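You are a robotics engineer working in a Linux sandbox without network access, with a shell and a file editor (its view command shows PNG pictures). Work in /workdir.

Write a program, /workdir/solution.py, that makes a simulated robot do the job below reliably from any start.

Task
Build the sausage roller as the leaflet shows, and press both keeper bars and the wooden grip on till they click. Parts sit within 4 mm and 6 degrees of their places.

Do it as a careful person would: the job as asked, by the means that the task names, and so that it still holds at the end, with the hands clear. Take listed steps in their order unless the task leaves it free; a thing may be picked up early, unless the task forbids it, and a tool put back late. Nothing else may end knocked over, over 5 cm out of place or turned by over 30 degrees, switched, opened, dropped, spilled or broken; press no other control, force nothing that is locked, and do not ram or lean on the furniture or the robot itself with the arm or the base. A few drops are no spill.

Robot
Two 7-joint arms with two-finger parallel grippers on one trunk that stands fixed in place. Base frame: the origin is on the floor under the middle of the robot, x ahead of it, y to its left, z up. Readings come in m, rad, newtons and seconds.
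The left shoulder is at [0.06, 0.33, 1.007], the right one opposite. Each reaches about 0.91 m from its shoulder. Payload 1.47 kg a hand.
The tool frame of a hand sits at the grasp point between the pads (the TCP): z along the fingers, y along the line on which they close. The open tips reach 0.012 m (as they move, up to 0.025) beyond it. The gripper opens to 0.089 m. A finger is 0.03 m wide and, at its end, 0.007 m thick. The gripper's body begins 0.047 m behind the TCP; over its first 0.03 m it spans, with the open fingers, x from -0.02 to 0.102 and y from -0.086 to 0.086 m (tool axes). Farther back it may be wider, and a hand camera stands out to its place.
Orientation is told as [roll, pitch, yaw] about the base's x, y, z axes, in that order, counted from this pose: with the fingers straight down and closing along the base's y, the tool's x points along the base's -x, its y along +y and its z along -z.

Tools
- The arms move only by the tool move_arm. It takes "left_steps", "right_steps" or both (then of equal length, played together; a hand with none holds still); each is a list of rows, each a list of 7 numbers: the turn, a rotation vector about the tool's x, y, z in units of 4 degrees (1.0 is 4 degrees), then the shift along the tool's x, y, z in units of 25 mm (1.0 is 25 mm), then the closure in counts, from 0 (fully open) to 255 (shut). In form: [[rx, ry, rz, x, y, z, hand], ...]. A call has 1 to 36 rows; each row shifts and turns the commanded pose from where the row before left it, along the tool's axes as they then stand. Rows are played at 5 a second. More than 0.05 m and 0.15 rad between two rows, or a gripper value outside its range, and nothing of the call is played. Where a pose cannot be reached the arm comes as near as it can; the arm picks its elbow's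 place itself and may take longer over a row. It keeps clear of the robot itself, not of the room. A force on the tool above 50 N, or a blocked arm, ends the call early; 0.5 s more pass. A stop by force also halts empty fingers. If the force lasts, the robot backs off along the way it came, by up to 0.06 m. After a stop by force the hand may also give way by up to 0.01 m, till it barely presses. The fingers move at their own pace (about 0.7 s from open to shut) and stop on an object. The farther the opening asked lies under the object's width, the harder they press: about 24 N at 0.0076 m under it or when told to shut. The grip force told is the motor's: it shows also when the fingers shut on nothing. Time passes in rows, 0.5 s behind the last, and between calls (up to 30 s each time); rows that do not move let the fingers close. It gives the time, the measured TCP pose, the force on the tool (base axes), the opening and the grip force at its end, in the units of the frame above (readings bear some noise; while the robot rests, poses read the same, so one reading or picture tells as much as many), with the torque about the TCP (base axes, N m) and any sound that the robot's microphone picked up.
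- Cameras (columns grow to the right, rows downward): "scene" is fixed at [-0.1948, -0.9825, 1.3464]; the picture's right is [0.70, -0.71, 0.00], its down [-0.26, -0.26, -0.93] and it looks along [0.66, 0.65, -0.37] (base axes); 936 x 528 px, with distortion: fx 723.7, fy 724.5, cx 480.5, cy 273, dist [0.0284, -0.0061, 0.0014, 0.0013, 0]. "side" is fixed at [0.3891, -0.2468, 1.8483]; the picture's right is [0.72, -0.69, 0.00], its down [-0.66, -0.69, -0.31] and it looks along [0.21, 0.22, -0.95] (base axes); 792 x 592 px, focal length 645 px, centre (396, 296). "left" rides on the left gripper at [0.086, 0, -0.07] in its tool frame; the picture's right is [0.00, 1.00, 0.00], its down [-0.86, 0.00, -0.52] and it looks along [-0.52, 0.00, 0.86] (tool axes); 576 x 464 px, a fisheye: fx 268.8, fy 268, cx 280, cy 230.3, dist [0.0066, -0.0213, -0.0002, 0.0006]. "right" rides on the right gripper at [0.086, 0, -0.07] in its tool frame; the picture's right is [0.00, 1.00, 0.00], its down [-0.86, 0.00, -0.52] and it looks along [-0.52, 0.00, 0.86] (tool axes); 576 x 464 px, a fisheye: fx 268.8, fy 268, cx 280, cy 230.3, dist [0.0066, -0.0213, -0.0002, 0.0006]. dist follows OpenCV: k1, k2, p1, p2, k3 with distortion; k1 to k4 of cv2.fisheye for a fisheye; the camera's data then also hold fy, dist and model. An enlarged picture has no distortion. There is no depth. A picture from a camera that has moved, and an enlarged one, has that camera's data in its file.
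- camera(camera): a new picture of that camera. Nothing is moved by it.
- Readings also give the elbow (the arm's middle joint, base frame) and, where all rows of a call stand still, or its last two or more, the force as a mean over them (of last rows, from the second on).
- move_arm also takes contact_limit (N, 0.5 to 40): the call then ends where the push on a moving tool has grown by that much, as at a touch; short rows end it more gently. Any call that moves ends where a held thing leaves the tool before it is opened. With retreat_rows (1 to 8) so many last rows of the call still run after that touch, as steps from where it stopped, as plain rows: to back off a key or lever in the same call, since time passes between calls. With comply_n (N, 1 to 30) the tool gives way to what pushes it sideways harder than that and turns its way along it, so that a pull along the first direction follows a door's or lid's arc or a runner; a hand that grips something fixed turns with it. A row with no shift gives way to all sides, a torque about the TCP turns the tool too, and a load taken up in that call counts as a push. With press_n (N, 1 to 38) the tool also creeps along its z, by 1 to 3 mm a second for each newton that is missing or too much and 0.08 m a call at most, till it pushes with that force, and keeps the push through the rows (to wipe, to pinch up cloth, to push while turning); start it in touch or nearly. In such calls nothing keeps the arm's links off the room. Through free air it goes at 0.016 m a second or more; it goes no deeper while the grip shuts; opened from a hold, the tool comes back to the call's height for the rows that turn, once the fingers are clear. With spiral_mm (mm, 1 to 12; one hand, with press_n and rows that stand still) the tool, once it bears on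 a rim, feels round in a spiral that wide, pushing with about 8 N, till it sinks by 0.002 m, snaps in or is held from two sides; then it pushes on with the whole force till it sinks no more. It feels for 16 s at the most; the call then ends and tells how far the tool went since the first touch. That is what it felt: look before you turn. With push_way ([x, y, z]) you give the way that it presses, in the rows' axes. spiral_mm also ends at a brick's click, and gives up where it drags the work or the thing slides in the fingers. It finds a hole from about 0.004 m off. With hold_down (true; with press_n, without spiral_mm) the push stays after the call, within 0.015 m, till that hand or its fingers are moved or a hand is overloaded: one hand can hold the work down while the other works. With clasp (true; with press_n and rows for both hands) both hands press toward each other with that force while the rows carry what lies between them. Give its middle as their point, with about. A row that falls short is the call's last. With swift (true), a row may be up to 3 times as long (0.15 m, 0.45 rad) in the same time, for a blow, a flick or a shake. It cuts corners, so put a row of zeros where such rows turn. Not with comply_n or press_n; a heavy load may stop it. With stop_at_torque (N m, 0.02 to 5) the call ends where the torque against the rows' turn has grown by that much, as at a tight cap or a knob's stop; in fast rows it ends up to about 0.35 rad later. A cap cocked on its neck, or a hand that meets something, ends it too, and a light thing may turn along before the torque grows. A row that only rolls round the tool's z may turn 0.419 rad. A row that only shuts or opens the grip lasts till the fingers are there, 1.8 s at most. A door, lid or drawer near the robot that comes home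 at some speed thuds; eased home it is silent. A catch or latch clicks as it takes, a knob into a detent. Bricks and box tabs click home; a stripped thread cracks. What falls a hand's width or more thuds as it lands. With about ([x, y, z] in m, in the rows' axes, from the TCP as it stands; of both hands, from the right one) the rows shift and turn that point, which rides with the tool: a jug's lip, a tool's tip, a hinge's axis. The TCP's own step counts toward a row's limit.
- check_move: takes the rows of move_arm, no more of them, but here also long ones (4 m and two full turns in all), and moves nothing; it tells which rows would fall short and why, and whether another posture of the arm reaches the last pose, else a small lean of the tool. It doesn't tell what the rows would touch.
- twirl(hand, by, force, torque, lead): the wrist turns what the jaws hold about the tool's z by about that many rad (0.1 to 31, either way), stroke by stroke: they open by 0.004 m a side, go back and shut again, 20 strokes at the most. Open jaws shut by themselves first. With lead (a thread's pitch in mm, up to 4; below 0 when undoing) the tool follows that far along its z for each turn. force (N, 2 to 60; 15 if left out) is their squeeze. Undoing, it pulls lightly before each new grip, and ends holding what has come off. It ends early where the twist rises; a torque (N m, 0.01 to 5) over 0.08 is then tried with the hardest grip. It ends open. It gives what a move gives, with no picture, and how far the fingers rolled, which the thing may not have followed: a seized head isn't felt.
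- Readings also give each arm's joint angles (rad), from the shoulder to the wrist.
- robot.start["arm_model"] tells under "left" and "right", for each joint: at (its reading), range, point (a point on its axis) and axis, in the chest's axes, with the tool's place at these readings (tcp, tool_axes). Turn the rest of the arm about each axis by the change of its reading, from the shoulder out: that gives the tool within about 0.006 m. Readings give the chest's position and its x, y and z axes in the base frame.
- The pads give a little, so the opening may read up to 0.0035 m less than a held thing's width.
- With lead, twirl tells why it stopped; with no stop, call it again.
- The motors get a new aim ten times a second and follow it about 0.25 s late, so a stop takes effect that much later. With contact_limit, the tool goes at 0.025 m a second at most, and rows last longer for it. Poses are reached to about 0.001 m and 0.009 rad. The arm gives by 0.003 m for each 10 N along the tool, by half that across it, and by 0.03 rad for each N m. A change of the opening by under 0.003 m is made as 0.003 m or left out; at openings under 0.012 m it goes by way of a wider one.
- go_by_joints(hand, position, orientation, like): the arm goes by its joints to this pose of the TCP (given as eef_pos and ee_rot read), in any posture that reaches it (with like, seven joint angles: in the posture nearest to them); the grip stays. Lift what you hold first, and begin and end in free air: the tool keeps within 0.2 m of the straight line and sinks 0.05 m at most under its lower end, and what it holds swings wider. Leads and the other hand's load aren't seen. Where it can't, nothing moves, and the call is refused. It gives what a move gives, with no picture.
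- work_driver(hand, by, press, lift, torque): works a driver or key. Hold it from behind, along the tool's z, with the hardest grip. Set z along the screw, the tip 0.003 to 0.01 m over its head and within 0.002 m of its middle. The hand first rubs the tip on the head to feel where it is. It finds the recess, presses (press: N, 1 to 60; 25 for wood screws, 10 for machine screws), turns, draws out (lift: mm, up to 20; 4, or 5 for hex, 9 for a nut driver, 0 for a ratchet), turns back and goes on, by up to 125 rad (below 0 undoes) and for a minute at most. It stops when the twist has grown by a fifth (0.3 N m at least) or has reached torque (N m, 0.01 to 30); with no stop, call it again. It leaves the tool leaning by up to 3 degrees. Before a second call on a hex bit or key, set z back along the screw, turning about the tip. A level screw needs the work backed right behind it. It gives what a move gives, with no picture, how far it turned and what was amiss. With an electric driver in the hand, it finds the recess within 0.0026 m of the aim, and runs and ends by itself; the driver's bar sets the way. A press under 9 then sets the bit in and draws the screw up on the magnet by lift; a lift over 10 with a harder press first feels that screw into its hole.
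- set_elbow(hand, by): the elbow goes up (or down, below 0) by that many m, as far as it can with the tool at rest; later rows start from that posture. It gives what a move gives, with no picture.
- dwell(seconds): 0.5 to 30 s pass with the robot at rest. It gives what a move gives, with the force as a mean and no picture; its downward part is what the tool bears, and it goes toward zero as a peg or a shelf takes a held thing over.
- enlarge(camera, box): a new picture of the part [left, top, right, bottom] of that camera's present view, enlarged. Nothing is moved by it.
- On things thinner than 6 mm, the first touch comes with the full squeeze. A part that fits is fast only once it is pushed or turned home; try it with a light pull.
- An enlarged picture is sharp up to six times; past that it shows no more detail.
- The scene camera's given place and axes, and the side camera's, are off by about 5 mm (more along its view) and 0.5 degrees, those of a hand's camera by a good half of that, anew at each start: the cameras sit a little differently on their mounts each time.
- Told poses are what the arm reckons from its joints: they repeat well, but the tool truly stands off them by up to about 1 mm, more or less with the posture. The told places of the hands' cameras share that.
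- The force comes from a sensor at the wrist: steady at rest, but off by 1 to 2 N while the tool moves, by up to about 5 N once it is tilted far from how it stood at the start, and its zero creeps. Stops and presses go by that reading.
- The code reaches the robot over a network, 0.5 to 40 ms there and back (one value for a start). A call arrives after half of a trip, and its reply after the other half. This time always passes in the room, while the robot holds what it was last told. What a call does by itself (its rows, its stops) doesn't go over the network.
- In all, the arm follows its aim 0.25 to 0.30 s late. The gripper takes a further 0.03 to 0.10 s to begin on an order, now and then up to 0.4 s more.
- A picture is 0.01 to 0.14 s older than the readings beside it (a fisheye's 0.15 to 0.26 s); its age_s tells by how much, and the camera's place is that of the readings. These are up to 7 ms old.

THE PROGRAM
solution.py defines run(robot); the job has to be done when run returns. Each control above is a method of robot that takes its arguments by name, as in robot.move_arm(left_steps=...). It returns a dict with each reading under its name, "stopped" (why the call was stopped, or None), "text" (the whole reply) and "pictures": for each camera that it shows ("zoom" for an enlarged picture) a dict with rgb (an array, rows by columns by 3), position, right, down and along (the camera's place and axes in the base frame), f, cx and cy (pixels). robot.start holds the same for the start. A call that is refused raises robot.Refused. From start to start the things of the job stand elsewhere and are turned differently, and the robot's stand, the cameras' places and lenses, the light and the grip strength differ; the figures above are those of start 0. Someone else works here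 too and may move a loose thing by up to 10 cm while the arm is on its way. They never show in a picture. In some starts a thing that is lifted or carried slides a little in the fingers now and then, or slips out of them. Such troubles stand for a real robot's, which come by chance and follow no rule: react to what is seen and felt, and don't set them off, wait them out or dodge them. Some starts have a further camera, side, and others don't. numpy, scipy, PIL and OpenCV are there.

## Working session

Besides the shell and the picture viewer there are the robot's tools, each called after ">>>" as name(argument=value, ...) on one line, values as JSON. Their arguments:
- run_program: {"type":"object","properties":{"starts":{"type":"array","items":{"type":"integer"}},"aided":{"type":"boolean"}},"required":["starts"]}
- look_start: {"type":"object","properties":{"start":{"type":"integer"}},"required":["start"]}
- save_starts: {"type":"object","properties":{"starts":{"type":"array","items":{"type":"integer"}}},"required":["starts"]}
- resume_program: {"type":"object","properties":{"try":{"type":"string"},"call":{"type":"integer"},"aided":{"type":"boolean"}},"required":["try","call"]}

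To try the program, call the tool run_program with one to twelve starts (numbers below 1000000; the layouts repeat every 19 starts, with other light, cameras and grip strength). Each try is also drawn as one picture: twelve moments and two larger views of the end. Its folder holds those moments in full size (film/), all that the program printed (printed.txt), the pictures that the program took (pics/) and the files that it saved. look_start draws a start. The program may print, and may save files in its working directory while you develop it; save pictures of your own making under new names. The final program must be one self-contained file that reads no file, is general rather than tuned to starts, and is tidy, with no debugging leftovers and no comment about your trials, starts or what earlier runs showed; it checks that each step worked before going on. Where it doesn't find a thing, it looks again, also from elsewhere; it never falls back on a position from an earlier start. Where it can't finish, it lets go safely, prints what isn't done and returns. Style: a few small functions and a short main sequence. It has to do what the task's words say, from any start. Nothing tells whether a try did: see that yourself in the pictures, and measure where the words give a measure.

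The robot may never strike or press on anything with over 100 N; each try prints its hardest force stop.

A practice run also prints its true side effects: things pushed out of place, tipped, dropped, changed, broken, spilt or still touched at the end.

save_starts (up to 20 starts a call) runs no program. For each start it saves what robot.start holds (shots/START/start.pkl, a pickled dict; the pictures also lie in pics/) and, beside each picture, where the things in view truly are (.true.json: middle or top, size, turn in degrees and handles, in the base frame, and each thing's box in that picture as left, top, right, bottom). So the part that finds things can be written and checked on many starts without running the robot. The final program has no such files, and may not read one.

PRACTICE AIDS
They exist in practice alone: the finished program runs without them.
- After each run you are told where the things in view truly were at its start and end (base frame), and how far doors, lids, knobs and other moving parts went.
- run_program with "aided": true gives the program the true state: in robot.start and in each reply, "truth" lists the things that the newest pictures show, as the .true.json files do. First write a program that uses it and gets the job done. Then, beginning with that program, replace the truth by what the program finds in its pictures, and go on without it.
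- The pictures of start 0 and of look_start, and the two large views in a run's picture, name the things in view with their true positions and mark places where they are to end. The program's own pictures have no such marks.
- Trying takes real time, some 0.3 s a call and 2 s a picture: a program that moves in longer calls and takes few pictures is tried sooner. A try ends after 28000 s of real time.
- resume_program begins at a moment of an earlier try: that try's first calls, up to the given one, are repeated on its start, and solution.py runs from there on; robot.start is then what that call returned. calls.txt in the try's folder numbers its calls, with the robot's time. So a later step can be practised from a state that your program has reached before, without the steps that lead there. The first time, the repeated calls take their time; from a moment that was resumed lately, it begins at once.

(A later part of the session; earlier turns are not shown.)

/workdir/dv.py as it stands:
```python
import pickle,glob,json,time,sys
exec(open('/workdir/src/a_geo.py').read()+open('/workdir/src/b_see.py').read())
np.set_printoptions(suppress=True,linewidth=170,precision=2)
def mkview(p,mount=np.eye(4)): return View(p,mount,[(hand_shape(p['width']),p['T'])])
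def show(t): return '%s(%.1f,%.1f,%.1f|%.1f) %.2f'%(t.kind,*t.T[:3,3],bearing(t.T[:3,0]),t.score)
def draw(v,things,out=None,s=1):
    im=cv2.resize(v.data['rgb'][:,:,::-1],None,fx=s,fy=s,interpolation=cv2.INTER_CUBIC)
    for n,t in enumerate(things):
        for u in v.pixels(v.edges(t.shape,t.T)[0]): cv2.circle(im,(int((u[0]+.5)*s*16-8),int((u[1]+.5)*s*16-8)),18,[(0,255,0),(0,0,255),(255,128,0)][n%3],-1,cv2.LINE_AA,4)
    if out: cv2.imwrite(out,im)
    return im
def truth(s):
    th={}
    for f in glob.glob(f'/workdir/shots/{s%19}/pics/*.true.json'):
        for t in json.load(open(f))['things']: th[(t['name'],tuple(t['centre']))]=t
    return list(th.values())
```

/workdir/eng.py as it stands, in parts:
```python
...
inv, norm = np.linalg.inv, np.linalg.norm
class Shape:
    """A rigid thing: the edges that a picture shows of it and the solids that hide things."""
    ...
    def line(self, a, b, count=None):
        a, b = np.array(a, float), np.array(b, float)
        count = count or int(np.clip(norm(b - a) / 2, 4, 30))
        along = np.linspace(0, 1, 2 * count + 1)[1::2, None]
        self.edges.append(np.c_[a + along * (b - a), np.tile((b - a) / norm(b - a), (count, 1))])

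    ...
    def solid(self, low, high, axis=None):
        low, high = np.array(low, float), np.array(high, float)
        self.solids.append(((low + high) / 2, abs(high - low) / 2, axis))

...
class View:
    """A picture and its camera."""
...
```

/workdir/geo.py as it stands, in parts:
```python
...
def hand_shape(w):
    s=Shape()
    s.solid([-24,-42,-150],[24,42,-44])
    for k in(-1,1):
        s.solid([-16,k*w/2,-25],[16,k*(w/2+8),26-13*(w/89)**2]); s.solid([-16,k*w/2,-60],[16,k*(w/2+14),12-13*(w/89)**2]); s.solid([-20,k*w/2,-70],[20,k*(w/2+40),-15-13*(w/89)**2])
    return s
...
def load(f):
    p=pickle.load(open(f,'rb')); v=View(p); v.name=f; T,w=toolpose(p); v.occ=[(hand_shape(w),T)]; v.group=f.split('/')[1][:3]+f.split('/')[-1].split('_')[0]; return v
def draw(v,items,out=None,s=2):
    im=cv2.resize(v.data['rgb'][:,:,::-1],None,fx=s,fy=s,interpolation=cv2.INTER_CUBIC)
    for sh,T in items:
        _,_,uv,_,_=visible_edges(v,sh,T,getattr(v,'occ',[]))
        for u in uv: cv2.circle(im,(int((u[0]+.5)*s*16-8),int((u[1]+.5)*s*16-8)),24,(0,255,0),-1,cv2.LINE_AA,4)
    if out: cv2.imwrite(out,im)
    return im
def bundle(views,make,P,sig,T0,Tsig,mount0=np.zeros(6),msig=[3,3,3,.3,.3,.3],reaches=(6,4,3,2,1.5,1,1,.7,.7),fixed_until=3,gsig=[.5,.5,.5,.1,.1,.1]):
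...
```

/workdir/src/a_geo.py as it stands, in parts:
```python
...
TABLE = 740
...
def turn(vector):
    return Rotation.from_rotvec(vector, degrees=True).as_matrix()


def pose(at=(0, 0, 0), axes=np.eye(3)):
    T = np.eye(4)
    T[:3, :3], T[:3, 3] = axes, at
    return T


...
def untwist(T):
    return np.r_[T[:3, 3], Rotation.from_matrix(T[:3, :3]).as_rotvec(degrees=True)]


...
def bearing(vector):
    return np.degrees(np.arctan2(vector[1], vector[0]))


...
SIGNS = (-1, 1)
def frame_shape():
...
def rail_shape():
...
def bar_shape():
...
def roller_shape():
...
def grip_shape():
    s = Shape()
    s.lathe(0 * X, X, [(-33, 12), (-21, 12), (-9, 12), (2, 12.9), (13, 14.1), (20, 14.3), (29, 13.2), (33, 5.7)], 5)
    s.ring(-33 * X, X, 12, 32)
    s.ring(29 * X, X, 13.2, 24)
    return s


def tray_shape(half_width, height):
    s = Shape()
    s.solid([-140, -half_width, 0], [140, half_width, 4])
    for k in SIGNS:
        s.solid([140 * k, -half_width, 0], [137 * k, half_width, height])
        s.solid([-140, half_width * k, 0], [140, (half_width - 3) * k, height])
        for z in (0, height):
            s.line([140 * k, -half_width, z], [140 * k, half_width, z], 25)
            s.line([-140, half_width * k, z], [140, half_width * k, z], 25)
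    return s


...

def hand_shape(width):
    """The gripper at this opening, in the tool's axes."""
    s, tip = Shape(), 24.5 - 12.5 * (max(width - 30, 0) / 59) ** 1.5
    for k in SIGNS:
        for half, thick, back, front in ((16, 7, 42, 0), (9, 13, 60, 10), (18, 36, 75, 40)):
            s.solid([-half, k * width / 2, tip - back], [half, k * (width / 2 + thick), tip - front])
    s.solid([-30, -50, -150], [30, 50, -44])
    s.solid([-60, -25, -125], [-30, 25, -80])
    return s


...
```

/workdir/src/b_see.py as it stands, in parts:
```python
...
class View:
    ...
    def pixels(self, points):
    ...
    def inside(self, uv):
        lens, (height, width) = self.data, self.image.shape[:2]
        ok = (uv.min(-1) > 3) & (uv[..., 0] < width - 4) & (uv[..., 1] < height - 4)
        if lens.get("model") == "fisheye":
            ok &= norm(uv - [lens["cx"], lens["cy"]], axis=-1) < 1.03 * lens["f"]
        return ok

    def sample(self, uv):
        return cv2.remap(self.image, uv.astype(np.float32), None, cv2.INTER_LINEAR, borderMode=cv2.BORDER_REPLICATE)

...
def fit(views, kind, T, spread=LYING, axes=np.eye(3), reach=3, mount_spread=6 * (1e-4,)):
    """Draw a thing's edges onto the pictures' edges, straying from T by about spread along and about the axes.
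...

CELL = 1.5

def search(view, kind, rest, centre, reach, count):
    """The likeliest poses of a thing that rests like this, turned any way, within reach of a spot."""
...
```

```bash
cd /workdir && cat > t1.py <<'E'
from dv import *
mounts={}
for s in (0,1,9,10,15,16):
    d=pickle.load(open(f'runs/008_start{s}/survey.pkl','rb'))
    for side in('left','right'):
        v=mkview(d[side+'_mid'])
        c=search(v,'frame',pose(TABLE*Z),[680,0],150,3)
        V=[mkview(d[side+'_'+n]) for n in('mid','cal0','cal1')]
        T=c[0][1]; M=np.eye(4)
        for n,r in((1,6),(3,14),(3,8),(3,4)):
            V=[mkview(d[side+'_'+k],M) for k in('mid','cal0','cal1')[:n]]
            f,m=fit(V,'frame',T,(9,9,.01,.01,.01,3),reach=r,mount_spread=(3,3,4,.3,.3,.3)); T=f.T; M=M@m
        mounts[s,side]=M
        print(s,side,show(f),untwist(M),untwist(m)[:3])
pickle.dump(mounts,open('tmp/mounts.pkl','wb'))
E
python t1.py
cat > t2.py <<'E'
from dv import *
mounts=pickle.load(open('tmp/mounts.pkl','rb'))
REST={'rail':pose(764*Z),'bar':pose(751*Z),'roller':pose(755*Z),'grip':pose(757.3*Z,turn(-3*Y)),'rail tray':pose(740*Z),'roller tray':pose(740*Z)}
for s in (0,1,9,10,15,16):
    d=pickle.load(open(f'runs/008_start{s}/survey.pkl','rb'))
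    for side,kinds in(('left',('rail tray','rail','bar','grip')),('right',('roller tray','roller'))):
      for name in('tray',):
        v=mkview(d[side+'_'+name],mounts[s,side])
        for k in kinds:
            t=time.time()
            c=search(v,k,REST[k],[700,320 if side=='left' else -320],220,7 if k=='roller' else 4)
            F=[fit([v],k,T,(5,5,2 if k=='roller' else .3,.1,.1,3))[0] for _,T in c]
            print(s,name,k,'%.1f'%(time.time()-t),' '.join('(%d,%d|%d %.2f %.2f)'%(*f.T[:2,3],bearing(f.T[:,0]),a,f.score) for (a,_),f in zip(c,F)))
E
python t2.py
```

```text
0 left frame(667.6,39.1,740.0|-100.4) 0.78 [ 0.56  2.35  1.38  0.22 -0.09 -0.39] [-0.04  0.04  0.03]
0 right frame(668.4,39.6,740.0|-100.3) 0.74 [ 3.88  1.95 -5.98  0.09  0.26 -0.25] [-0.04 -0.06 -0.01]
1 left frame(625.7,13.2,740.0|3.0) 0.79 [ 0.46  2.43 -2.12  0.11  0.33  0.24] [-0.04 -0.03  0.01]
1 right frame(625.0,12.7,740.0|3.8) 0.77 [-1.84 -1.72 -9.87  0.06  0.25 -0.91] [-0.03 -0.04 -0.  ]
9 left frame(668.1,10.7,740.0|-87.4) 0.78 [ 3.   -1.05  1.36 -0.04 -0.2  -0.31] [ 0.01 -0.01 -0.01]
9 right frame(667.9,10.2,740.0|-87.3) 0.78 [-1.25  4.2  -1.38  0.37  0.14 -0.27] [-0.04 -0.01  0.  ]
10 left frame(710.8,-59.5,740.0|172.3) 0.75 [-1.77  1.73  0.6   0.35 -0.18  0.3 ] [-0.05 -0.01  0.01]
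10 right frame(711.4,-60.8,740.0|172.3) 0.78 [ 6.3   1.42 -4.49  0.07  0.01 -0.01] [-0.04 -0.02  0.04]
15 left frame(656.3,0.5,740.0|-89.1) 0.83 [-0.9   0.01  2.91  0.06  0.3  -0.6 ] [-0.06  0.03  0.01]
15 right frame(655.9,1.0,740.0|-88.8) 0.77 [ 0.85 -3.69 -4.35  0.06  0.36 -0.4 ] [-0.1  -0.13  0.01]
16 left frame(657.3,-64.8,740.0|-75.8) 0.73 [ 0.75 -2.43  1.69 -0.14 -0.18  0.11] [ 0.02 -0.02  0.02]
16 right frame(656.9,-63.4,740.0|-75.8) 0.69 [-0.9   1.3  -2.45 -0.45 -0.47  0.05] [-0.02 -0.03 -0.01]
0 tray rail tray 1.5 (633,341|0 0.80 0.49) (640,443|90 0.71 0.43) (619,443|90 0.66 0.45) (629,258|0 0.59 0.58)
0 tray rail 1.4 (649,307|0 0.64 0.50) (648,334|0 0.64 0.23) (636,333|0 0.62 0.26) (649,289|0 0.62 0.33)
0 tray bar 1.5 (640,341|0 0.94 0.85) (640,296|0 0.93 0.88) (495,331|89 0.73 0.50) (495,310|89 0.73 0.47)
0 tray grip 1.1 (736,322|0 0.79 0.55) (538,318|-171 0.74 0.36) (571,131|80 0.74 0.52) (738,116|170 0.72 0.58)
0 tray roller tray 1.7 (659,-338|8 0.98 0.47) (698,-336|6 0.63 0.38) (577,-350|8 0.63 0.40) (602,-447|90 0.55 0.54)
0 tray roller 1.4 (547,-373|88 0.62 0.39) (544,-360|88 0.58 0.41) (846,-413|75 0.58 0.59) (539,-334|106 0.57 0.44) (847,-430|77 0.55 0.47) (855,-396|78 0.54 0.57) (703,-309|98 0.54 0.41)
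1 tray rail tray 1.5 (675,292|90 0.81 0.72) (677,315|0 0.75 0.09) (676,279|0 0.66 0.35) (679,453|1 0.65 0.38)
1 tray rail 1.6 (682,309|-1 0.64 0.28) (687,325|-1 0.64 0.38) (682,280|0 0.64 0.44) (677,360|-179 0.63 0.84)
1 tray bar 1.8 (678,270|-179 0.95 0.84) (678,315|0 0.90 0.76) (614,315|0 0.63 0.55) (544,316|90 0.62 0.38)
1 tray grip 1.3 (641,212|170 0.82 0.45) (776,293|3 0.78 0.51) (576,294|-176 0.76 0.53) (648,136|-177 0.71 0.57)
1 tray roller tray 1.9 (659,-288|174 1.00 0.31) (656,-285|176 1.00 0.48) (662,-286|176 1.00 0.46) (662,-286|176 1.00 0.46)
1 tray roller 1.5 (539,-274|96 0.61 0.44) (711,-291|87 0.60 0.67) (533,-288|86 0.60 0.45) (536,-317|86 0.59 0.52) (872,-388|78 0.59 0.73) (537,-250|83 0.58 0.49) (706,-264|86 0.57 0.45)
9 tray rail tray 1.9 (670,310|1 0.74 0.34) (667,259|92 0.70 0.59) (667,444|92 0.68 0.40) (619,440|89 0.64 0.53)
9 tray rail 1.4 (665,355|2 0.67 0.84) (677,303|2 0.60 0.33) (625,353|2 0.60 0.62) (648,301|2 0.59 0.34)
9 tray bar 1.5 (669,265|2 0.92 0.79) (667,310|2 0.91 0.88) (535,302|91 0.64 0.38) (613,308|2 0.64 0.58)
9 tray grip 1.2 (766,294|0 0.77 0.51) (597,101|176 0.72 0.61) (721,104|-175 0.71 0.57) (567,286|-172 0.71 0.50)
9 tray roller tray 1.4 (671,-316|1 0.99 0.47) (626,-319|0 0.78 0.56) (582,-320|0 0.65 0.42) (701,-320|1 0.62 0.39)
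9 tray roller 1.2 (570,-322|92 0.64 0.65) (623,-321|92 0.61 0.63) (674,-298|91 0.61 0.43) (675,-319|91 0.60 0.63) (572,-291|89 0.59 0.47) (621,-289|91 0.59 0.41) (778,-288|90 0.58 0.77)
10 tray rail tray 1.6 (692,281|2 0.80 0.31) (676,405|0 0.73 0.60) (688,228|92 0.59 0.55) (671,454|2 0.58 0.53)
10 tray rail 1.3 (689,323|2 0.64 0.86) (653,321|2 0.62 0.70) (558,283|92 0.59 0.34) (684,287|2 0.59 0.47)
10 tray bar 1.6 (691,278|2 0.88 0.79) (694,232|2 0.82 0.86) (666,277|2 0.70 0.53) (666,231|2 0.68 0.60)
10 tray grip 1.1 (591,253|-175 0.77 0.59) (783,260|178 0.77 0.56) (693,258|-175 0.67 0.54) (667,255|5 0.67 0.49)
10 tray roller tray 1.4 (728,-351|1 1.00 0.48) (728,-357|1 1.00 0.49) (674,-353|1 0.73 0.33) (740,-330|91 0.66 0.44)
10 tray roller 1.3 (847,-335|84 0.63 0.48) (838,-318|91 0.62 0.60) (770,-383|90 0.60 0.48) (848,-384|88 0.59 0.47) (831,-351|91 0.59 0.78) (821,-385|89 0.58 0.46) (877,-135|92 0.58 0.38)
15 tray rail tray 1.6 (659,303|7 0.72 0.17) (661,255|97 0.66 0.65) (657,284|97 0.66 0.65) (646,438|90 0.57 0.44)
15 tray rail 1.7 (654,348|7 0.64 0.71) (670,272|7 0.60 0.43) (642,268|7 0.59 0.46) (645,392|7 0.59 0.87)
15 tray bar 2.0 (657,303|7 0.94 0.85) (662,258|7 0.83 0.88) (620,298|7 0.64 0.55) (525,283|97 0.63 0.45)
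15 tray grip 1.3 (594,211|34 0.95 0.88) (560,268|-176 0.81 0.49) (754,295|5 0.77 0.56) (544,396|-174 0.69 0.59)
15 tray roller tray 1.7 (665,-333|6 1.00 0.47) (744,-328|5 0.68 0.35) (690,-332|8 0.62 0.24) (580,-343|6 0.61 0.48)
15 tray roller 1.4 (535,-347|97 0.63 0.44) (537,-359|97 0.62 0.43) (896,-358|90 0.60 0.68) (545,-386|96 0.60 0.53) (537,-318|96 0.58 0.57) (833,-118|91 0.56 0.37) (907,-313|92 0.56 0.29)
16 tray rail tray 1.7 (668,228|176 0.64 0.57) (667,347|90 0.62 0.45) (620,347|89 0.61 0.55) (656,184|86 0.54 0.52)
16 tray rail 1.5 (667,281|176 0.61 0.79) (673,358|176 0.58 0.30) (707,278|176 0.58 0.65) (656,326|176 0.58 0.65)
16 tray bar 1.6 (664,235|176 0.85 0.84) (661,190|176 0.81 0.88) (531,243|86 0.66 0.36) (614,238|176 0.63 0.56)
16 tray grip 1.1 (569,221|175 0.77 0.55) (759,209|174 0.74 0.55) (490,156|27 0.68 0.32) (622,150|171 0.68 0.71)
16 tray roller tray 1.4 (661,-428|2 0.93 0.60) (625,-426|0 0.72 0.44) (583,-432|2 0.64 0.42) (693,-427|2 0.59 0.51)
16 tray roller 1.2 (539,-436|94 0.60 0.40) (543,-453|84 0.58 0.39) (541,-409|97 0.57 0.44) (539,-392|90 0.56 0.38) (825,-181|92 0.55 0.37) (558,-397|90 0.55 0.38) (836,-163|92 0.54 0.37)
```

```bash
cd /workdir && cat > t3.py <<'E'
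from dv import *
mounts=pickle.load(open('tmp/mounts.pkl','rb'))
def ortho(v,c,z,r=220,cell=1):
    st=np.arange(r,-r,-cell); g=np.stack(np.meshgrid(c[0]+st,c[1]+st,z,indexing='ij'),-1)[:,:,0]
    return cv2.remap(v.data['rgb'][:,:,::-1],v.pixels(g).astype('f'),None,cv2.INTER_CUBIC)
rows=[]
for side,z in(('left',770),('right',755)):
    r=[]
    for s in (0,1,10,16):
        d=pickle.load(open(f'runs/008_start{s}/survey.pkl','rb'))
        r.append(ortho(mkview(d[side+'_trayz'],mounts[s,side]),[700,320 if side=='left' else -330],z))
    rows.append(np.hstack(r))
cv2.imwrite('tmp/m.png',np.vstack(rows))
E
python t3.py && echo ok
```

```text
ok
```

View /workdir/tmp/m.png

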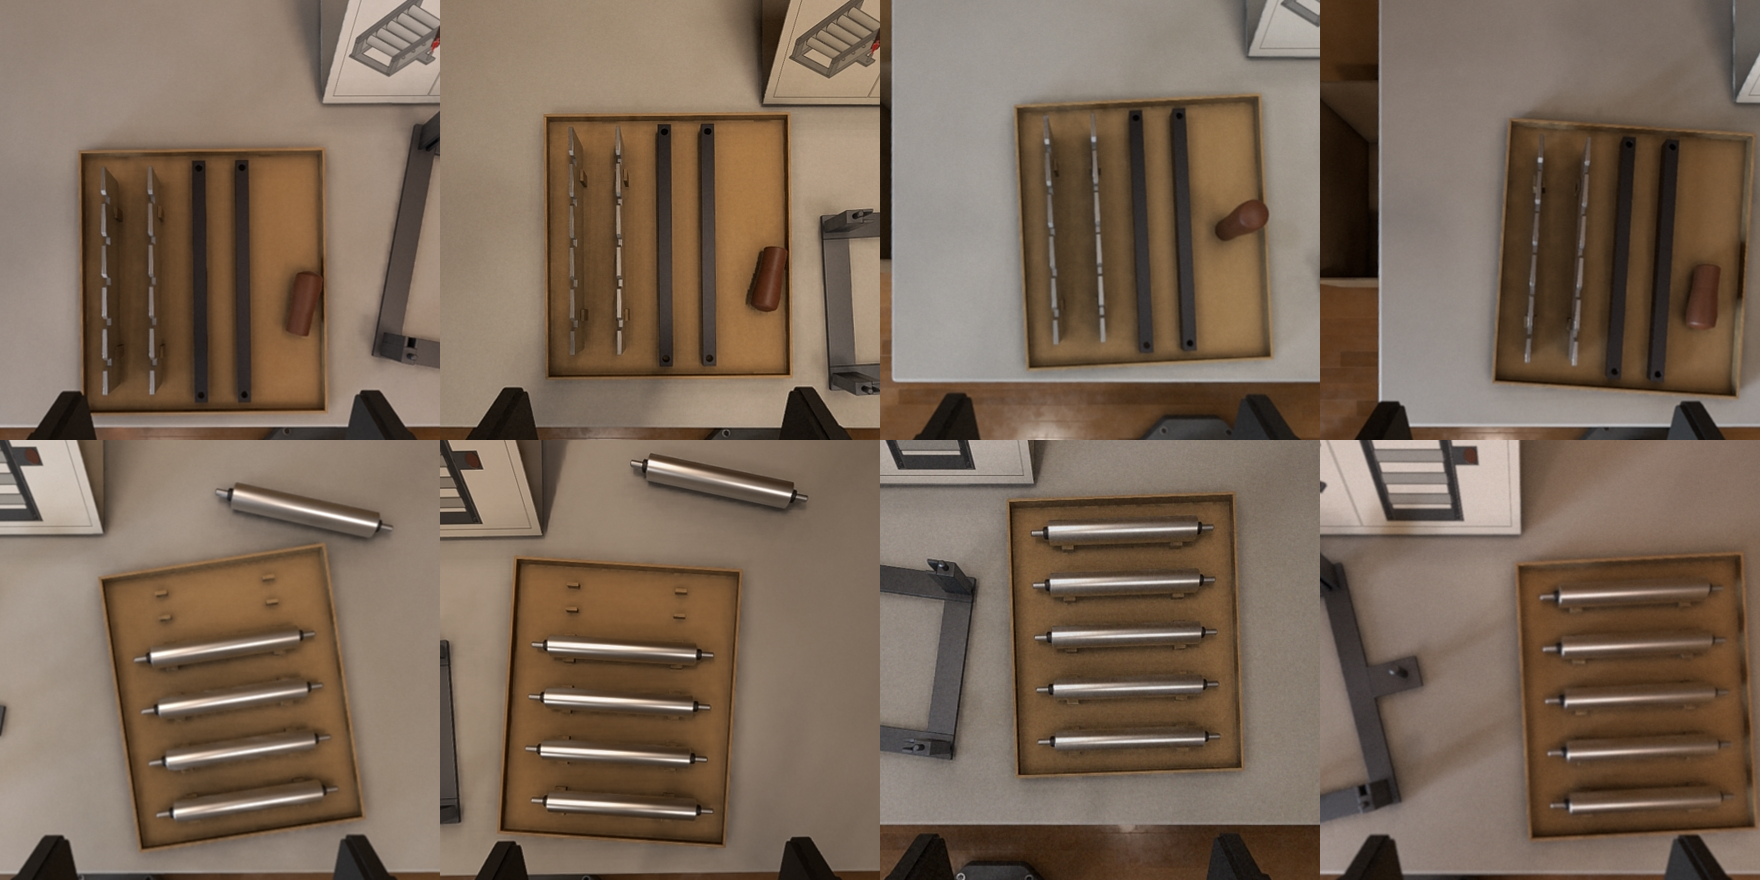

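```bash
cd /workdir && cat > t4.py <<'E'
import geo
from geo import *
import eng
mounts=pickle.load(open('tmp/mounts.pkl','rb'))
def tray(p):
    s=Shape(); L,W,H,t=p['L'],p['W'],p['H'],p['t']
    s.solid([-L,-W,0],[L,W,4])
    for k in(-1,1):
        s.solid([L*k,-W,0],[(L-t)*k,W,H]); s.solid([-L,W*k,0],[L,(W-t)*k,H])
        for z,e in((0,0),(H,0),(H,t),(4,t)):
            s.line([(L-e)*k,-W+5,z],[(L-e)*k,W-5,z],30); s.line([-L+5,(W-e)*k,z],[L-5,(W-e)*k,z],30)
    return s
for s,side,at,W in((1,'left',(678,312,1),130),(0,'left',(640,339,0),130),(0,'right',(662,-341,8),115),(9,'right',(676,-320,2),115)):
    d=pickle.load(open(f'runs/008_start{s}/survey.pkl','rb')); V=[]
    for n in('tray','trayz','mid','midz'):
        p=d[side+'_'+n]; v=View(p); v.occ=[(hand_shape(p['width']),p['T'])]; v.group=n[:3]; V.append(v)
    sh,T,_=bundle(V,tray,dict(L=140,W=W,H=14,t=3),{},pose([*at[:2],740],turn([0,0,at[2]])),[2,2,.01,.01,.01,1],untwist(mounts[s,side]),[.1,.1,.1,.01,.01,.01],(3,2,2,2,1.5,1.5,1,1,1,.7,.7),1)
    draw(V[1],[(sh,T)],f'tmp/o{side}.png',1)
E
python t4.py | grep -v '^ *\[\|groups'
```

```text
median res mm 0.29999501013817637 931
{'L': (140.29, 0.23), 'W': (130.39, 0.21), 'H': (13.64, 0.21), 't': (3.12, 0.12)}
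pose [678.01 312.02 740.     0.     0.     0.44] mount [ 0.46  2.43 -2.13  0.11  0.34  0.24]
median res mm 0.2956770491592131 760
{'L': (140.24, 0.24), 'W': (130.42, 0.23), 'H': (13.69, 0.24), 't': (3.5, 0.14)}
pose [639.36 338.87 740.    -0.     0.     0.61] mount [ 0.55  2.35  1.38  0.22 -0.09 -0.39]
median res mm 0.32227890494414446 896
{'L': (139.97, 0.24), 'W': (115.1, 0.21), 'H': (14.55, 0.23), 't': (3.28, 0.14)}
pose [ 663.42 -341.69  740.      0.      0.      8.37] mount [ 3.87  1.95 -5.97  0.09  0.27 -0.25]
median res mm 0.3777317985566434 918
{'L': (139.92, 0.24), 'W': (114.8, 0.2), 'H': (13.75, 0.23), 't': (3.02, 0.12)}
pose [ 675.25 -320.65  740.      0.     -0.      1.67] mount [-1.25  4.19 -1.37  0.37  0.14 -0.27]
```

```bash
cd /workdir && python - <<'E'
s=open('src/a_geo.py').read()
old=s[s.index('def tray_shape'):s.index('def hand_shape')]
new='''def tray_shape(half_width):
    s = Shape()
    s.solid([-140, -half_width, 0], [140, half_width, 4])
    for k in SIGNS:
        s.solid([140 * k, -half_width, 0], [137 * k, half_width, 14])
        s.solid([-140, half_width * k, 0], [140, (half_width - 3) * k, 14])
        for inset, z in ((0, 0), (0, 14), (3, 14)):
            x, y = 140 - inset, half_width - inset
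            s.line([x * k, -y, z], [x * k, y, z], 20)
            s.line([-x, y * k, z], [x, y * k, z], 20)
    return s


SHAPES = {"frame": frame_shape(), "rail": rail_shape(), "bar": bar_shape(), "roller": roller_shape(),
          "grip": grip_shape(), "rail tray": tray_shape(130), "roller tray": tray_shape(115)}


'''
open('src/a_geo.py','w').write(s.replace(old,new))
s=open('src/b_see.py').read()
s=s[:s.index('CELL = 1.5')]+'''def spots(xs, ys):
    return list(product(xs, ys))


def both(*values):
    return [k * value for value in values for k in SIGNS]


def border(x, y):
    return spots(np.linspace(-x, x, 9), both(y)) + spots(both(x), np.linspace(-y, y, 9))


# The ways a thing may rest: its kind, its pose over the support, the height at which it shows from above,
# and marks, each a paint with the spots that show it and the spots that do not.
RESTS = [
    ("frame", pose(), 4, [("dark", border(74, 105) + border(90, 123) + spots([110, 125, 140], both(10)),
                           border(63, 94) + border(101, 134) + spots([110, 125, 140], both(22)))]),
    ("rail tray", pose(), 10, [("brown", border(135, 125), border(145, 135))]),
    ("roller tray", pose(), 10, [("brown", border(135, 110), border(145, 120))]),
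    ("rail", pose(20 * Z), 40, [("bright", spots(both(12, 20, 28, 52, 60, 68, 92, 100, 106), [0]),
                                 spots(both(20, 60, 100), both(6)) + spots(both(116, 122, 128), [0]))]),
    ("bar", pose(7 * Z), 10, [("dark", spots(np.linspace(-122, 122, 12), both(4)),
                               spots(np.linspace(-122, 122, 8), both(14)) + spots(both(132, 136), both(3)))]),
    ("roller", pose(11 * Z), 14, [("gleam", spots(np.linspace(-66, 66, 12), [0]), spots(both(100), both(0, 4))),
                                  ("dark", spots(both(76), both(1.5)), spots(both(66), both(1.5)))]),
    ("grip", pose(13.3 * Z, turn(-3 * Y)), 14, [("red", spots(range(-28, 29, 8), both(8)), border(38, 18))]),
    ("grip", pose(33 * Z, turn(-90 * Y)), 60, [("red", border(7, 7), border(20, 20))]),
]
CELL = 1.5


def paints(image):
    """How much each cell of a top view shows each of the paints."""
    red, green, blue = np.moveaxis(image, 2, 0)
    bright = blue - cv2.medianBlur(np.uint8(40 * blue), 25) / 40
    dark = cv2.medianBlur(np.uint8(40 * red), 71) / 40 - red
    maps = {"bright": bright / 0.3, "gleam": cv2.dilate(bright, np.ones((5, 5))) / 0.3, "dark": dark / 0.5,
            "red": (red - 2 * green + blue - 0.08) / 0.1, "brown": (red - blue - 0.3) / 0.4}
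    return {name: np.clip(paint, 0, 1).astype("f") for name, paint in maps.items()}


def search(view, level, marks, centre, reach):
    """The places and turns, within reach of a spot, at which a top view bears the marks; the best come first."""
    rim = int(max(norm(spot) for _, on, off in marks for spot in on + off) / CELL) + 2
    size = 2 * int(reach / CELL)
    steps = CELL * (np.arange(size + 2 * rim) - size // 2 - rim)
    ground = np.stack(np.meshgrid(centre[0] + steps, centre[1] + steps, level, indexing="ij"), -1)[:, :, 0]
    uv = view.pixels(ground)
    maps = {name: paint * view.inside(uv) for name, paint in paints(view.sample(uv)).items()}
    best, yaws = np.zeros((size, size), "f"), np.zeros((size, size))
    for yaw in np.arange(0, 360, 100 / rim):
        score = np.zeros_like(best)
        for name, on, off in marks:
            for group, weight in ((on, 1), (off, -1)):
                cells = np.rint(rim + np.array(group) @ turn(yaw * Z)[:2, :2].T / CELL).astype(int)
                score += weight / len(group) / len(marks) * sum(maps[name][i:i + size, j:j + size] for i, j in cells)
        yaws[score > best] = yaw
        best = np.maximum(best, score)
    found = []
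    while best.max() > 0.3 and len(found) < 8:
        i, j = np.unravel_index(best.argmax(), best.shape)
        found.append((best[i, j], ground[i + rim, j + rim], yaws[i, j]))
        cv2.ellipse(best, (j, i), (rim // 2, 8), 90 - yaws[i, j], 0, 360, 0, -1)
    return found


'''
open('src/b_see.py','w').write(s)
E
cat > t2.py <<'E'
from dv import *
mounts=pickle.load(open('tmp/mounts.pkl','rb'))
for s in (0,1,9,10,15,16):
    d=pickle.load(open(f'runs/008_start{s}/survey.pkl','rb'))
    for side,kinds,name in(('left',('rail tray','rail','bar','grip'),'tray'),('right',('roller tray','roller'),'tray'),('left',('frame',),'mid')):
        v=mkview(d[side+'_'+name],mounts[s,side])
        for k,rest,h,marks in RESTS:
            if k not in kinds: continue
            t=time.time(); z=740 if 'tray' in k or k=='frame' else 744
            c=search(v,z+h,marks,[700,0 if name=='mid' else 320 if side=='left' else -320],220)
            F=[fit([v],k,pose([*p[:2],z],turn(y*Z))@rest,(5,5,2 if k=='roller' else .3,.1,.1,3))[0] for _,p,y in c]
            print(s,k,'%.1f'%(time.time()-t),' '.join('(%d,%d|%d %.2f %.2f)'%(*f.T[:2,3],bearing(f.T[:,0]),a[0],f.score) for a,f in zip(c,F)))
E
python t2.py
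```

```text
0 rail tray 0.8 (640,338|0 0.84 0.51) (640,309|0 0.57 0.37) (640,260|-179 0.53 0.39) (638,433|0 0.51 0.28) (639,351|0 0.46 0.34) (639,367|-179 0.45 0.25) (641,204|-179 0.44 0.29) (632,325|91 0.43 0.33)
0 rail 0.4 (639,386|0 0.97 0.81) (639,431|0 0.93 0.79) (574,430|0 0.64 0.42) (502,345|87 0.62 0.30) (572,386|0 0.60 0.41) (716,387|-179 0.56 0.46) (507,237|86 0.54 0.28) (715,432|0 0.52 0.44)
0 bar 0.4 (645,341|-179 0.83 0.78) (649,296|0 0.82 0.74) (571,341|-179 0.60 0.54) (685,134|169 0.60 0.49) (571,295|-179 0.59 0.57) (717,342|0 0.55 0.44) (716,297|-179 0.54 0.44) (683,121|-8 0.53 0.44)
0 grip 0.2 (614,232|164 0.96 0.51) (640,229|-11 0.48 0.36) (596,238|-15 0.45 0.35) (633,246|-96 0.36 0.39) (617,245|20 0.35 0.22) (627,213|-101 0.35 0.17) (614,219|27 0.34 0.27) (600,224|74 0.32 0.28)
0 grip 0.2 (624,244|-116 0.91 0.35) (609,247|-93 0.86 0.21) (595,250|-160 0.47 0.15) (856,129|-71 0.44 0.39) (641,240|-165 0.37 0.29) (846,121|3 0.33 0.36)
0 roller tray 0.8 (662,-340|8 0.77 0.50) (756,-326|8 0.45 0.30) (641,-369|98 0.44 0.25) (570,-357|-170 0.42 0.36) (691,-361|98 0.41 0.31) (664,-353|8 0.38 0.41) (658,-313|8 0.37 0.25) (660,-327|8 0.37 0.30)
0 roller 0.3 (853,-413|78 0.95 0.82) (714,-333|98 0.91 0.59) (562,-355|-83 0.87 0.47) (616,-347|-81 0.82 0.54) (660,-341|100 0.80 0.53) (885,-125|-94 0.71 0.31) (864,-135|-97 0.71 0.39) (908,-102|28 0.70 0.42)
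0 frame 1.6 (667,39|-100 0.74 0.79) (654,40|-99 0.38 0.35) (681,36|-100 0.36 0.40) (631,11|171 0.36 0.16) (698,201|78 0.34 0.34) (766,20|-101 0.33 0.30) (716,30|-99 0.33 0.28) (753,23|-100 0.30 0.28)
1 rail tray 0.8 (677,312|-179 0.99 0.49) (677,281|0 0.63 0.41) (678,230|-179 0.56 0.39) (676,409|0 0.56 0.29) (677,299|0 0.50 0.30) (677,326|-179 0.50 0.35) (677,345|0 0.49 0.27) (677,179|0 0.46 0.31)
1 rail 0.4 (674,360|0 0.97 0.71) (674,404|-179 0.86 0.66) (597,359|0 0.64 0.54) (754,361|0 0.58 0.47) (600,404|0 0.53 0.46) (751,405|0 0.49 0.44) (516,156|-147 0.44 0.30) (540,211|0 0.40 0.24)
1 bar 0.4 (685,271|0 0.78 0.66) (686,315|-179 0.76 0.74) (805,313|-89 0.59 0.56) (754,271|0 0.56 0.35) (754,316|0 0.56 0.26) (548,311|90 0.53 0.54) (586,270|0 0.53 0.43) (712,194|-179 0.52 0.40)
1 grip 0.2 (647,207|170 0.40 0.52)
1 grip 0.2 (623,226|164 0.55 0.30) (641,219|148 0.39 0.38) (844,123|-105 0.35 0.36) (654,217|17 0.34 0.47)
1 roller tray 0.8 (659,-289|-3 0.98 0.49) (754,-294|176 0.51 0.36) (660,-260|176 0.51 0.26) (682,-315|86 0.50 0.28) (565,-283|176 0.50 0.36) (659,-276|176 0.50 0.31) (657,-317|176 0.49 0.25) (658,-302|-3 0.48 0.32)
1 roller 0.3 (882,-388|78 0.97 0.85) (711,-291|86 0.96 0.65) (658,-288|86 0.93 0.69) (606,-285|86 0.91 0.67) (556,-291|84 0.90 0.54) (904,-118|92 0.81 0.34) (887,-123|90 0.81 0.33) (857,-137|81 0.73 0.37)
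1 frame 1.6 (625,13|3 0.66 0.77) (636,-214|177 0.36 0.34) (623,79|1 0.36 0.23) (698,194|-88 0.36 0.22) (731,208|-178 0.35 0.26) (627,1|5 0.33 0.31) (733,162|2 0.33 0.23) (623,161|178 0.32 0.27)
9 rail tray 0.8 (667,307|2 0.80 0.56) (668,275|-177 0.52 0.38) (670,226|-177 0.45 0.38) (662,401|-177 0.44 0.34) (658,294|92 0.42 0.34) (673,173|2 0.37 0.38) (666,326|2 0.37 0.29) (664,372|2 0.37 0.24)
9 rail 0.4 (662,355|2 0.97 0.68) (659,400|-177 0.88 0.57) (589,351|3 0.58 0.39) (727,358|2 0.56 0.40) (725,403|-176 0.53 0.30) (592,397|-177 0.46 0.41) (501,452|89 0.40 0.47) (493,505|-37 0.40 0.20)
9 bar 0.4 (671,310|-177 0.82 0.82) (677,266|2 0.80 0.64) (658,109|2 0.66 0.45) (538,301|92 0.66 0.50) (744,269|-177 0.56 0.38) (605,263|-176 0.56 0.46) (743,313|-177 0.53 0.45) (573,306|2 0.51 0.48)
9 grip 0.2 (724,203|5 0.94 0.80) (747,204|5 0.48 0.30) (698,201|6 0.45 0.25) (731,214|118 0.38 0.18) (746,187|113 0.35 0.28) (728,191|45 0.34 0.37) (746,219|-110 0.33 0.34) (711,219|79 0.33 0.29)
9 grip 0.2 (717,221|-65 0.88 0.24) (699,217|35 0.85 0.41) (733,218|66 0.44 0.24) (854,130|-74 0.43 0.37) (682,216|-134 0.36 0.12) (853,115|-162 0.33 0.42)
9 roller tray 0.8 (674,-319|-178 0.85 0.57) (651,-345|-88 0.49 0.32) (580,-325|4 0.45 0.36) (773,-316|1 0.45 0.34) (675,-307|-177 0.44 0.42) (676,-289|0 0.44 0.30) (676,-351|-179 0.43 0.29) (675,-332|-178 0.43 0.46)
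9 roller 0.3 (771,-288|90 0.94 0.63) (625,-321|-89 0.94 0.61) (728,-318|-87 0.91 0.70) (574,-322|-88 0.89 0.54) (675,-319|92 0.88 0.64) (783,-287|-88 0.82 0.53) (907,-104|27 0.75 0.39) (865,-136|-97 0.72 0.37)
9 frame 1.5 (668,10|-87 0.84 0.79) (719,207|-179 0.52 0.28) (626,205|0 0.43 0.33) (687,11|91 0.42 0.33) (651,9|92 0.41 0.35) (708,7|92 0.39 0.16) (727,10|93 0.37 0.15) (581,7|91 0.36 0.26)
10 rail tray 0.8 (691,275|-177 0.56 0.53) (693,238|-177 0.37 0.38) (695,185|-177 0.36 0.26) (686,371|-177 0.33 0.29) (682,261|-87 0.32 0.38) (691,302|1 0.30 0.25)
10 rail 0.4 (686,322|2 0.96 0.73) (687,367|2 0.89 0.79) (622,320|2 0.63 0.54) (544,301|89 0.60 0.38) (760,326|2 0.58 0.54) (764,371|-177 0.56 0.44) (607,364|2 0.54 0.53) (557,267|91 0.50 0.19)
10 bar 0.5 (700,232|2 0.84 0.72) (700,278|2 0.82 0.69) (622,229|-177 0.58 0.57) (626,275|-177 0.55 0.46) (770,282|-177 0.55 0.38) (768,236|2 0.54 0.41) (819,277|92 0.45 0.46) (728,156|-176 0.42 0.26)
10 grip 0.1 
10 grip 0.1 (696,183|152 0.66 0.83)
10 roller tray 0.7 (725,-354|-178 0.75 0.56) (704,-380|-88 0.46 0.38) (821,-351|-178 0.43 0.39) (749,-378|-88 0.42 0.33) (629,-356|0 0.41 0.35) (724,-322|-178 0.37 0.38) (726,-366|-178 0.37 0.48) (725,-340|-178 0.36 0.37)
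10 roller 0.3 (774,-353|-86 0.97 0.57) (726,-354|-88 0.96 0.67) (831,-351|91 0.96 0.81) (674,-356|92 0.93 0.69) (622,-358|-88 0.92 0.73) (860,-166|164 0.73 0.30) (910,-192|-102 0.71 0.40) (864,-154|155 0.63 0.35)
10 frame 1.5 (710,-59|172 0.75 0.76) (674,-86|-96 0.36 0.23) (747,172|3 0.36 0.21) (712,-39|-6 0.34 0.25) (655,170|178 0.32 0.21) (708,-69|-6 0.31 0.35) (705,-99|-6 0.31 0.26) (701,-126|-7 0.30 0.27)
15 rail tray 0.8 (657,300|7 0.94 0.49) (661,267|-172 0.60 0.36) (668,218|-172 0.52 0.41) (645,393|-172 0.49 0.38) (655,315|-172 0.48 0.31) (653,332|-172 0.48 0.26) (659,286|7 0.48 0.33) (663,250|-172 0.43 0.29)
15 rail 0.4 (648,347|-172 0.97 0.72) (642,391|-172 0.92 0.66) (571,337|-172 0.65 0.58) (720,356|-172 0.61 0.48) (722,401|-172 0.57 0.44) (566,381|-172 0.53 0.53) (501,136|-143 0.48 0.45) (492,494|143 0.42 0.13)
15 bar 0.4 (662,304|-172 0.80 0.78) (667,259|6 0.76 0.65) (525,283|-82 0.64 0.46) (739,268|-172 0.56 0.45) (706,186|6 0.55 0.44) (652,99|-179 0.54 0.53) (784,312|-82 0.53 0.49) (590,294|7 0.52 0.59)
15 grip 0.1 
15 grip 0.1 (854,134|-66 0.34 0.33) (608,234|25 0.32 0.50)
15 roller tray 0.8 (662,-336|-173 0.90 0.48) (690,-358|97 0.47 0.28) (567,-348|7 0.46 0.35) (663,-349|-173 0.46 0.37) (756,-325|6 0.46 0.34) (660,-323|-173 0.45 0.28) (665,-365|-173 0.45 0.24) (659,-309|-173 0.45 0.23)
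15 roller 0.3 (714,-330|-83 0.96 0.74) (906,-357|90 0.94 0.84) (662,-336|96 0.91 0.75) (612,-342|-84 0.88 0.52) (558,-349|96 0.87 0.72) (886,-125|-92 0.81 0.29) (907,-118|-88 0.79 0.32) (859,-138|-98 0.70 0.38)
15 frame 1.6 (656,0|-89 0.68 0.82) (719,202|8 0.43 0.28) (666,1|-91 0.39 0.34) (640,1|89 0.37 0.30) (612,193|-176 0.36 0.31) (729,2|-88 0.35 0.27) (706,0|90 0.34 0.26) (584,0|-88 0.32 0.28)
16 rail tray 0.9 (664,233|-3 0.60 0.53) (661,194|176 0.44 0.36) (658,144|-3 0.43 0.38) (653,220|-93 0.41 0.35) (670,326|-3 0.40 0.37) (666,246|-4 0.37 0.39) (666,261|-3 0.36 0.27) (664,220|-2 0.33 0.32)
16 rail 0.4 (664,281|176 0.95 0.57) (667,326|-3 0.87 0.69) (729,276|-4 0.54 0.35) (594,331|-3 0.51 0.50) (739,321|-3 0.51 0.49) (585,286|-3 0.50 0.44) (501,302|89 0.45 0.43) (635,473|0 0.45 0.49)
16 bar 0.4 (669,236|175 0.78 0.57) (655,191|-3 0.76 0.81) (584,195|-2 0.60 0.43) (722,188|177 0.58 0.31) (483,146|-143 0.54 0.24) (535,241|-93 0.54 0.43) (741,232|175 0.53 0.24) (565,241|-3 0.52 0.47)
16 grip 0.2 (626,150|0 0.64 0.63) (599,151|176 0.35 0.32)
16 grip 0.2 (607,176|-174 0.72 0.31) (631,170|147 0.55 0.24) (644,174|-48 0.32 0.20)
16 roller tray 0.8 (664,-428|2 0.75 0.47) (640,-454|92 0.50 0.38) (681,-451|91 0.45 0.24) (663,-416|2 0.43 0.41) (693,-451|-86 0.41 0.28) (662,-397|2 0.40 0.28) (570,-432|-175 0.39 0.27) (665,-455|2 0.38 0.25)
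16 roller 0.3 (564,-431|-87 0.81 0.56) (716,-423|-87 0.81 0.53) (665,-426|-88 0.79 0.41) (613,-431|-89 0.79 0.37) (769,-419|93 0.72 0.52) (885,-237|-96 0.71 0.32) (913,-236|-91 0.70 0.35) (848,-181|138 0.68 0.36)
16 frame 1.5 (657,-64|-75 0.71 0.75) (671,-61|-76 0.37 0.37) (645,-68|104 0.36 0.40) (679,-26|14 0.36 0.24) (644,113|-92 0.34 0.18) (693,-55|104 0.33 0.28) (589,-81|104 0.32 0.23) (715,-50|-75 0.31 0.24)
```

```bash
cd /workdir && cat > t5.py <<'E'
from dv import *
mounts=pickle.load(open('tmp/mounts.pkl','rb'))
for s in (0,1,9,10,15,16):
    d=pickle.load(open(f'runs/008_start{s}/survey.pkl','rb')); v=mkview(d['left_tray'],mounts[s,'left']); th=truth(s)
    g=lambda n:np.array([t for t in th if n in t['name']][0]['centre'])*1000
    st=np.arange(-280,280,1.5); im=v.sample(v.pixels(np.stack(np.meshgrid(700+st,320+st,755,indexing='ij'),-1)[:,:,0]))
    w=np.median(im[im[...,2]>np.percentile(im[...,2],75)],axis=0)
    def col(p,r=4): 
        c=np.median(v.sample(v.pixels(p+np.array([[[a,b,0] for a in(-r,0,r)] for b in(-r,0,r)]))).reshape(-1,3),axis=0)-w
        return '[%.2f rg%.2f gb%.2f]'%(c[0],c[0]-c[1],c[1]-c[2])
    print(s,np.exp(w)-20,'grip',col(g('grip')),'bar',col(g('keeper'),2),'tray',col(g('keeper')+[0,-22,-7]),'table',col(np.array([880,350,740])),'wall',col(g('keeper')+[-135,20,0],0))
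E
python t5.py
```

```text
0 [175.69 155.46 143.01] grip [-0.46 rg0.31 gb0.14] bar [-1.08 rg0.01 gb-0.06] tray [-0.28 rg0.19 gb0.30] table [-0.01 rg0.00 gb0.02] wall [-0.75 rg0.21 gb0.37]
1 [208.48 182.81 156.15] grip [-0.46 rg0.30 gb0.14] bar [-0.80 rg-0.00 gb-0.08] tray [-0.17 rg0.16 gb0.26] table [-0.01 rg0.00 gb-0.00] wall [-0.68 rg0.19 gb0.27]
9 [165.82 151.79 143.86] grip [-0.40 rg0.37 gb0.20] bar [-1.07 rg0.02 gb-0.03] tray [-0.38 rg0.17 gb0.28] table [-0.10 rg-0.01 gb0.02] wall [-0.58 rg0.15 gb0.25]
10 [169.08 163.78 158.18] grip [-0.60 rg0.31 gb0.18] bar [-0.94 rg0.03 gb-0.04] tray [-0.26 rg0.19 gb0.29] table [-0.03 rg0.01 gb0.01] wall [-0.46 rg0.19 gb0.27]
15 [219.59 203.9  177.44] grip [-0.35 rg0.29 gb0.12] bar [-0.83 rg-0.02 gb-0.09] tray [-0.19 rg0.14 gb0.27] table [-0.04 rg-0.00 gb-0.00] wall [-0.60 rg0.15 gb0.23]
16 [148.31 137.99 130.72] grip [-0.47 rg0.32 gb0.19] bar [-1.07 rg0.05 gb-0.03] tray [-0.38 rg0.20 gb0.31] table [-0.03 rg0.03 gb0.02] wall [-0.69 rg0.20 gb0.30]
```

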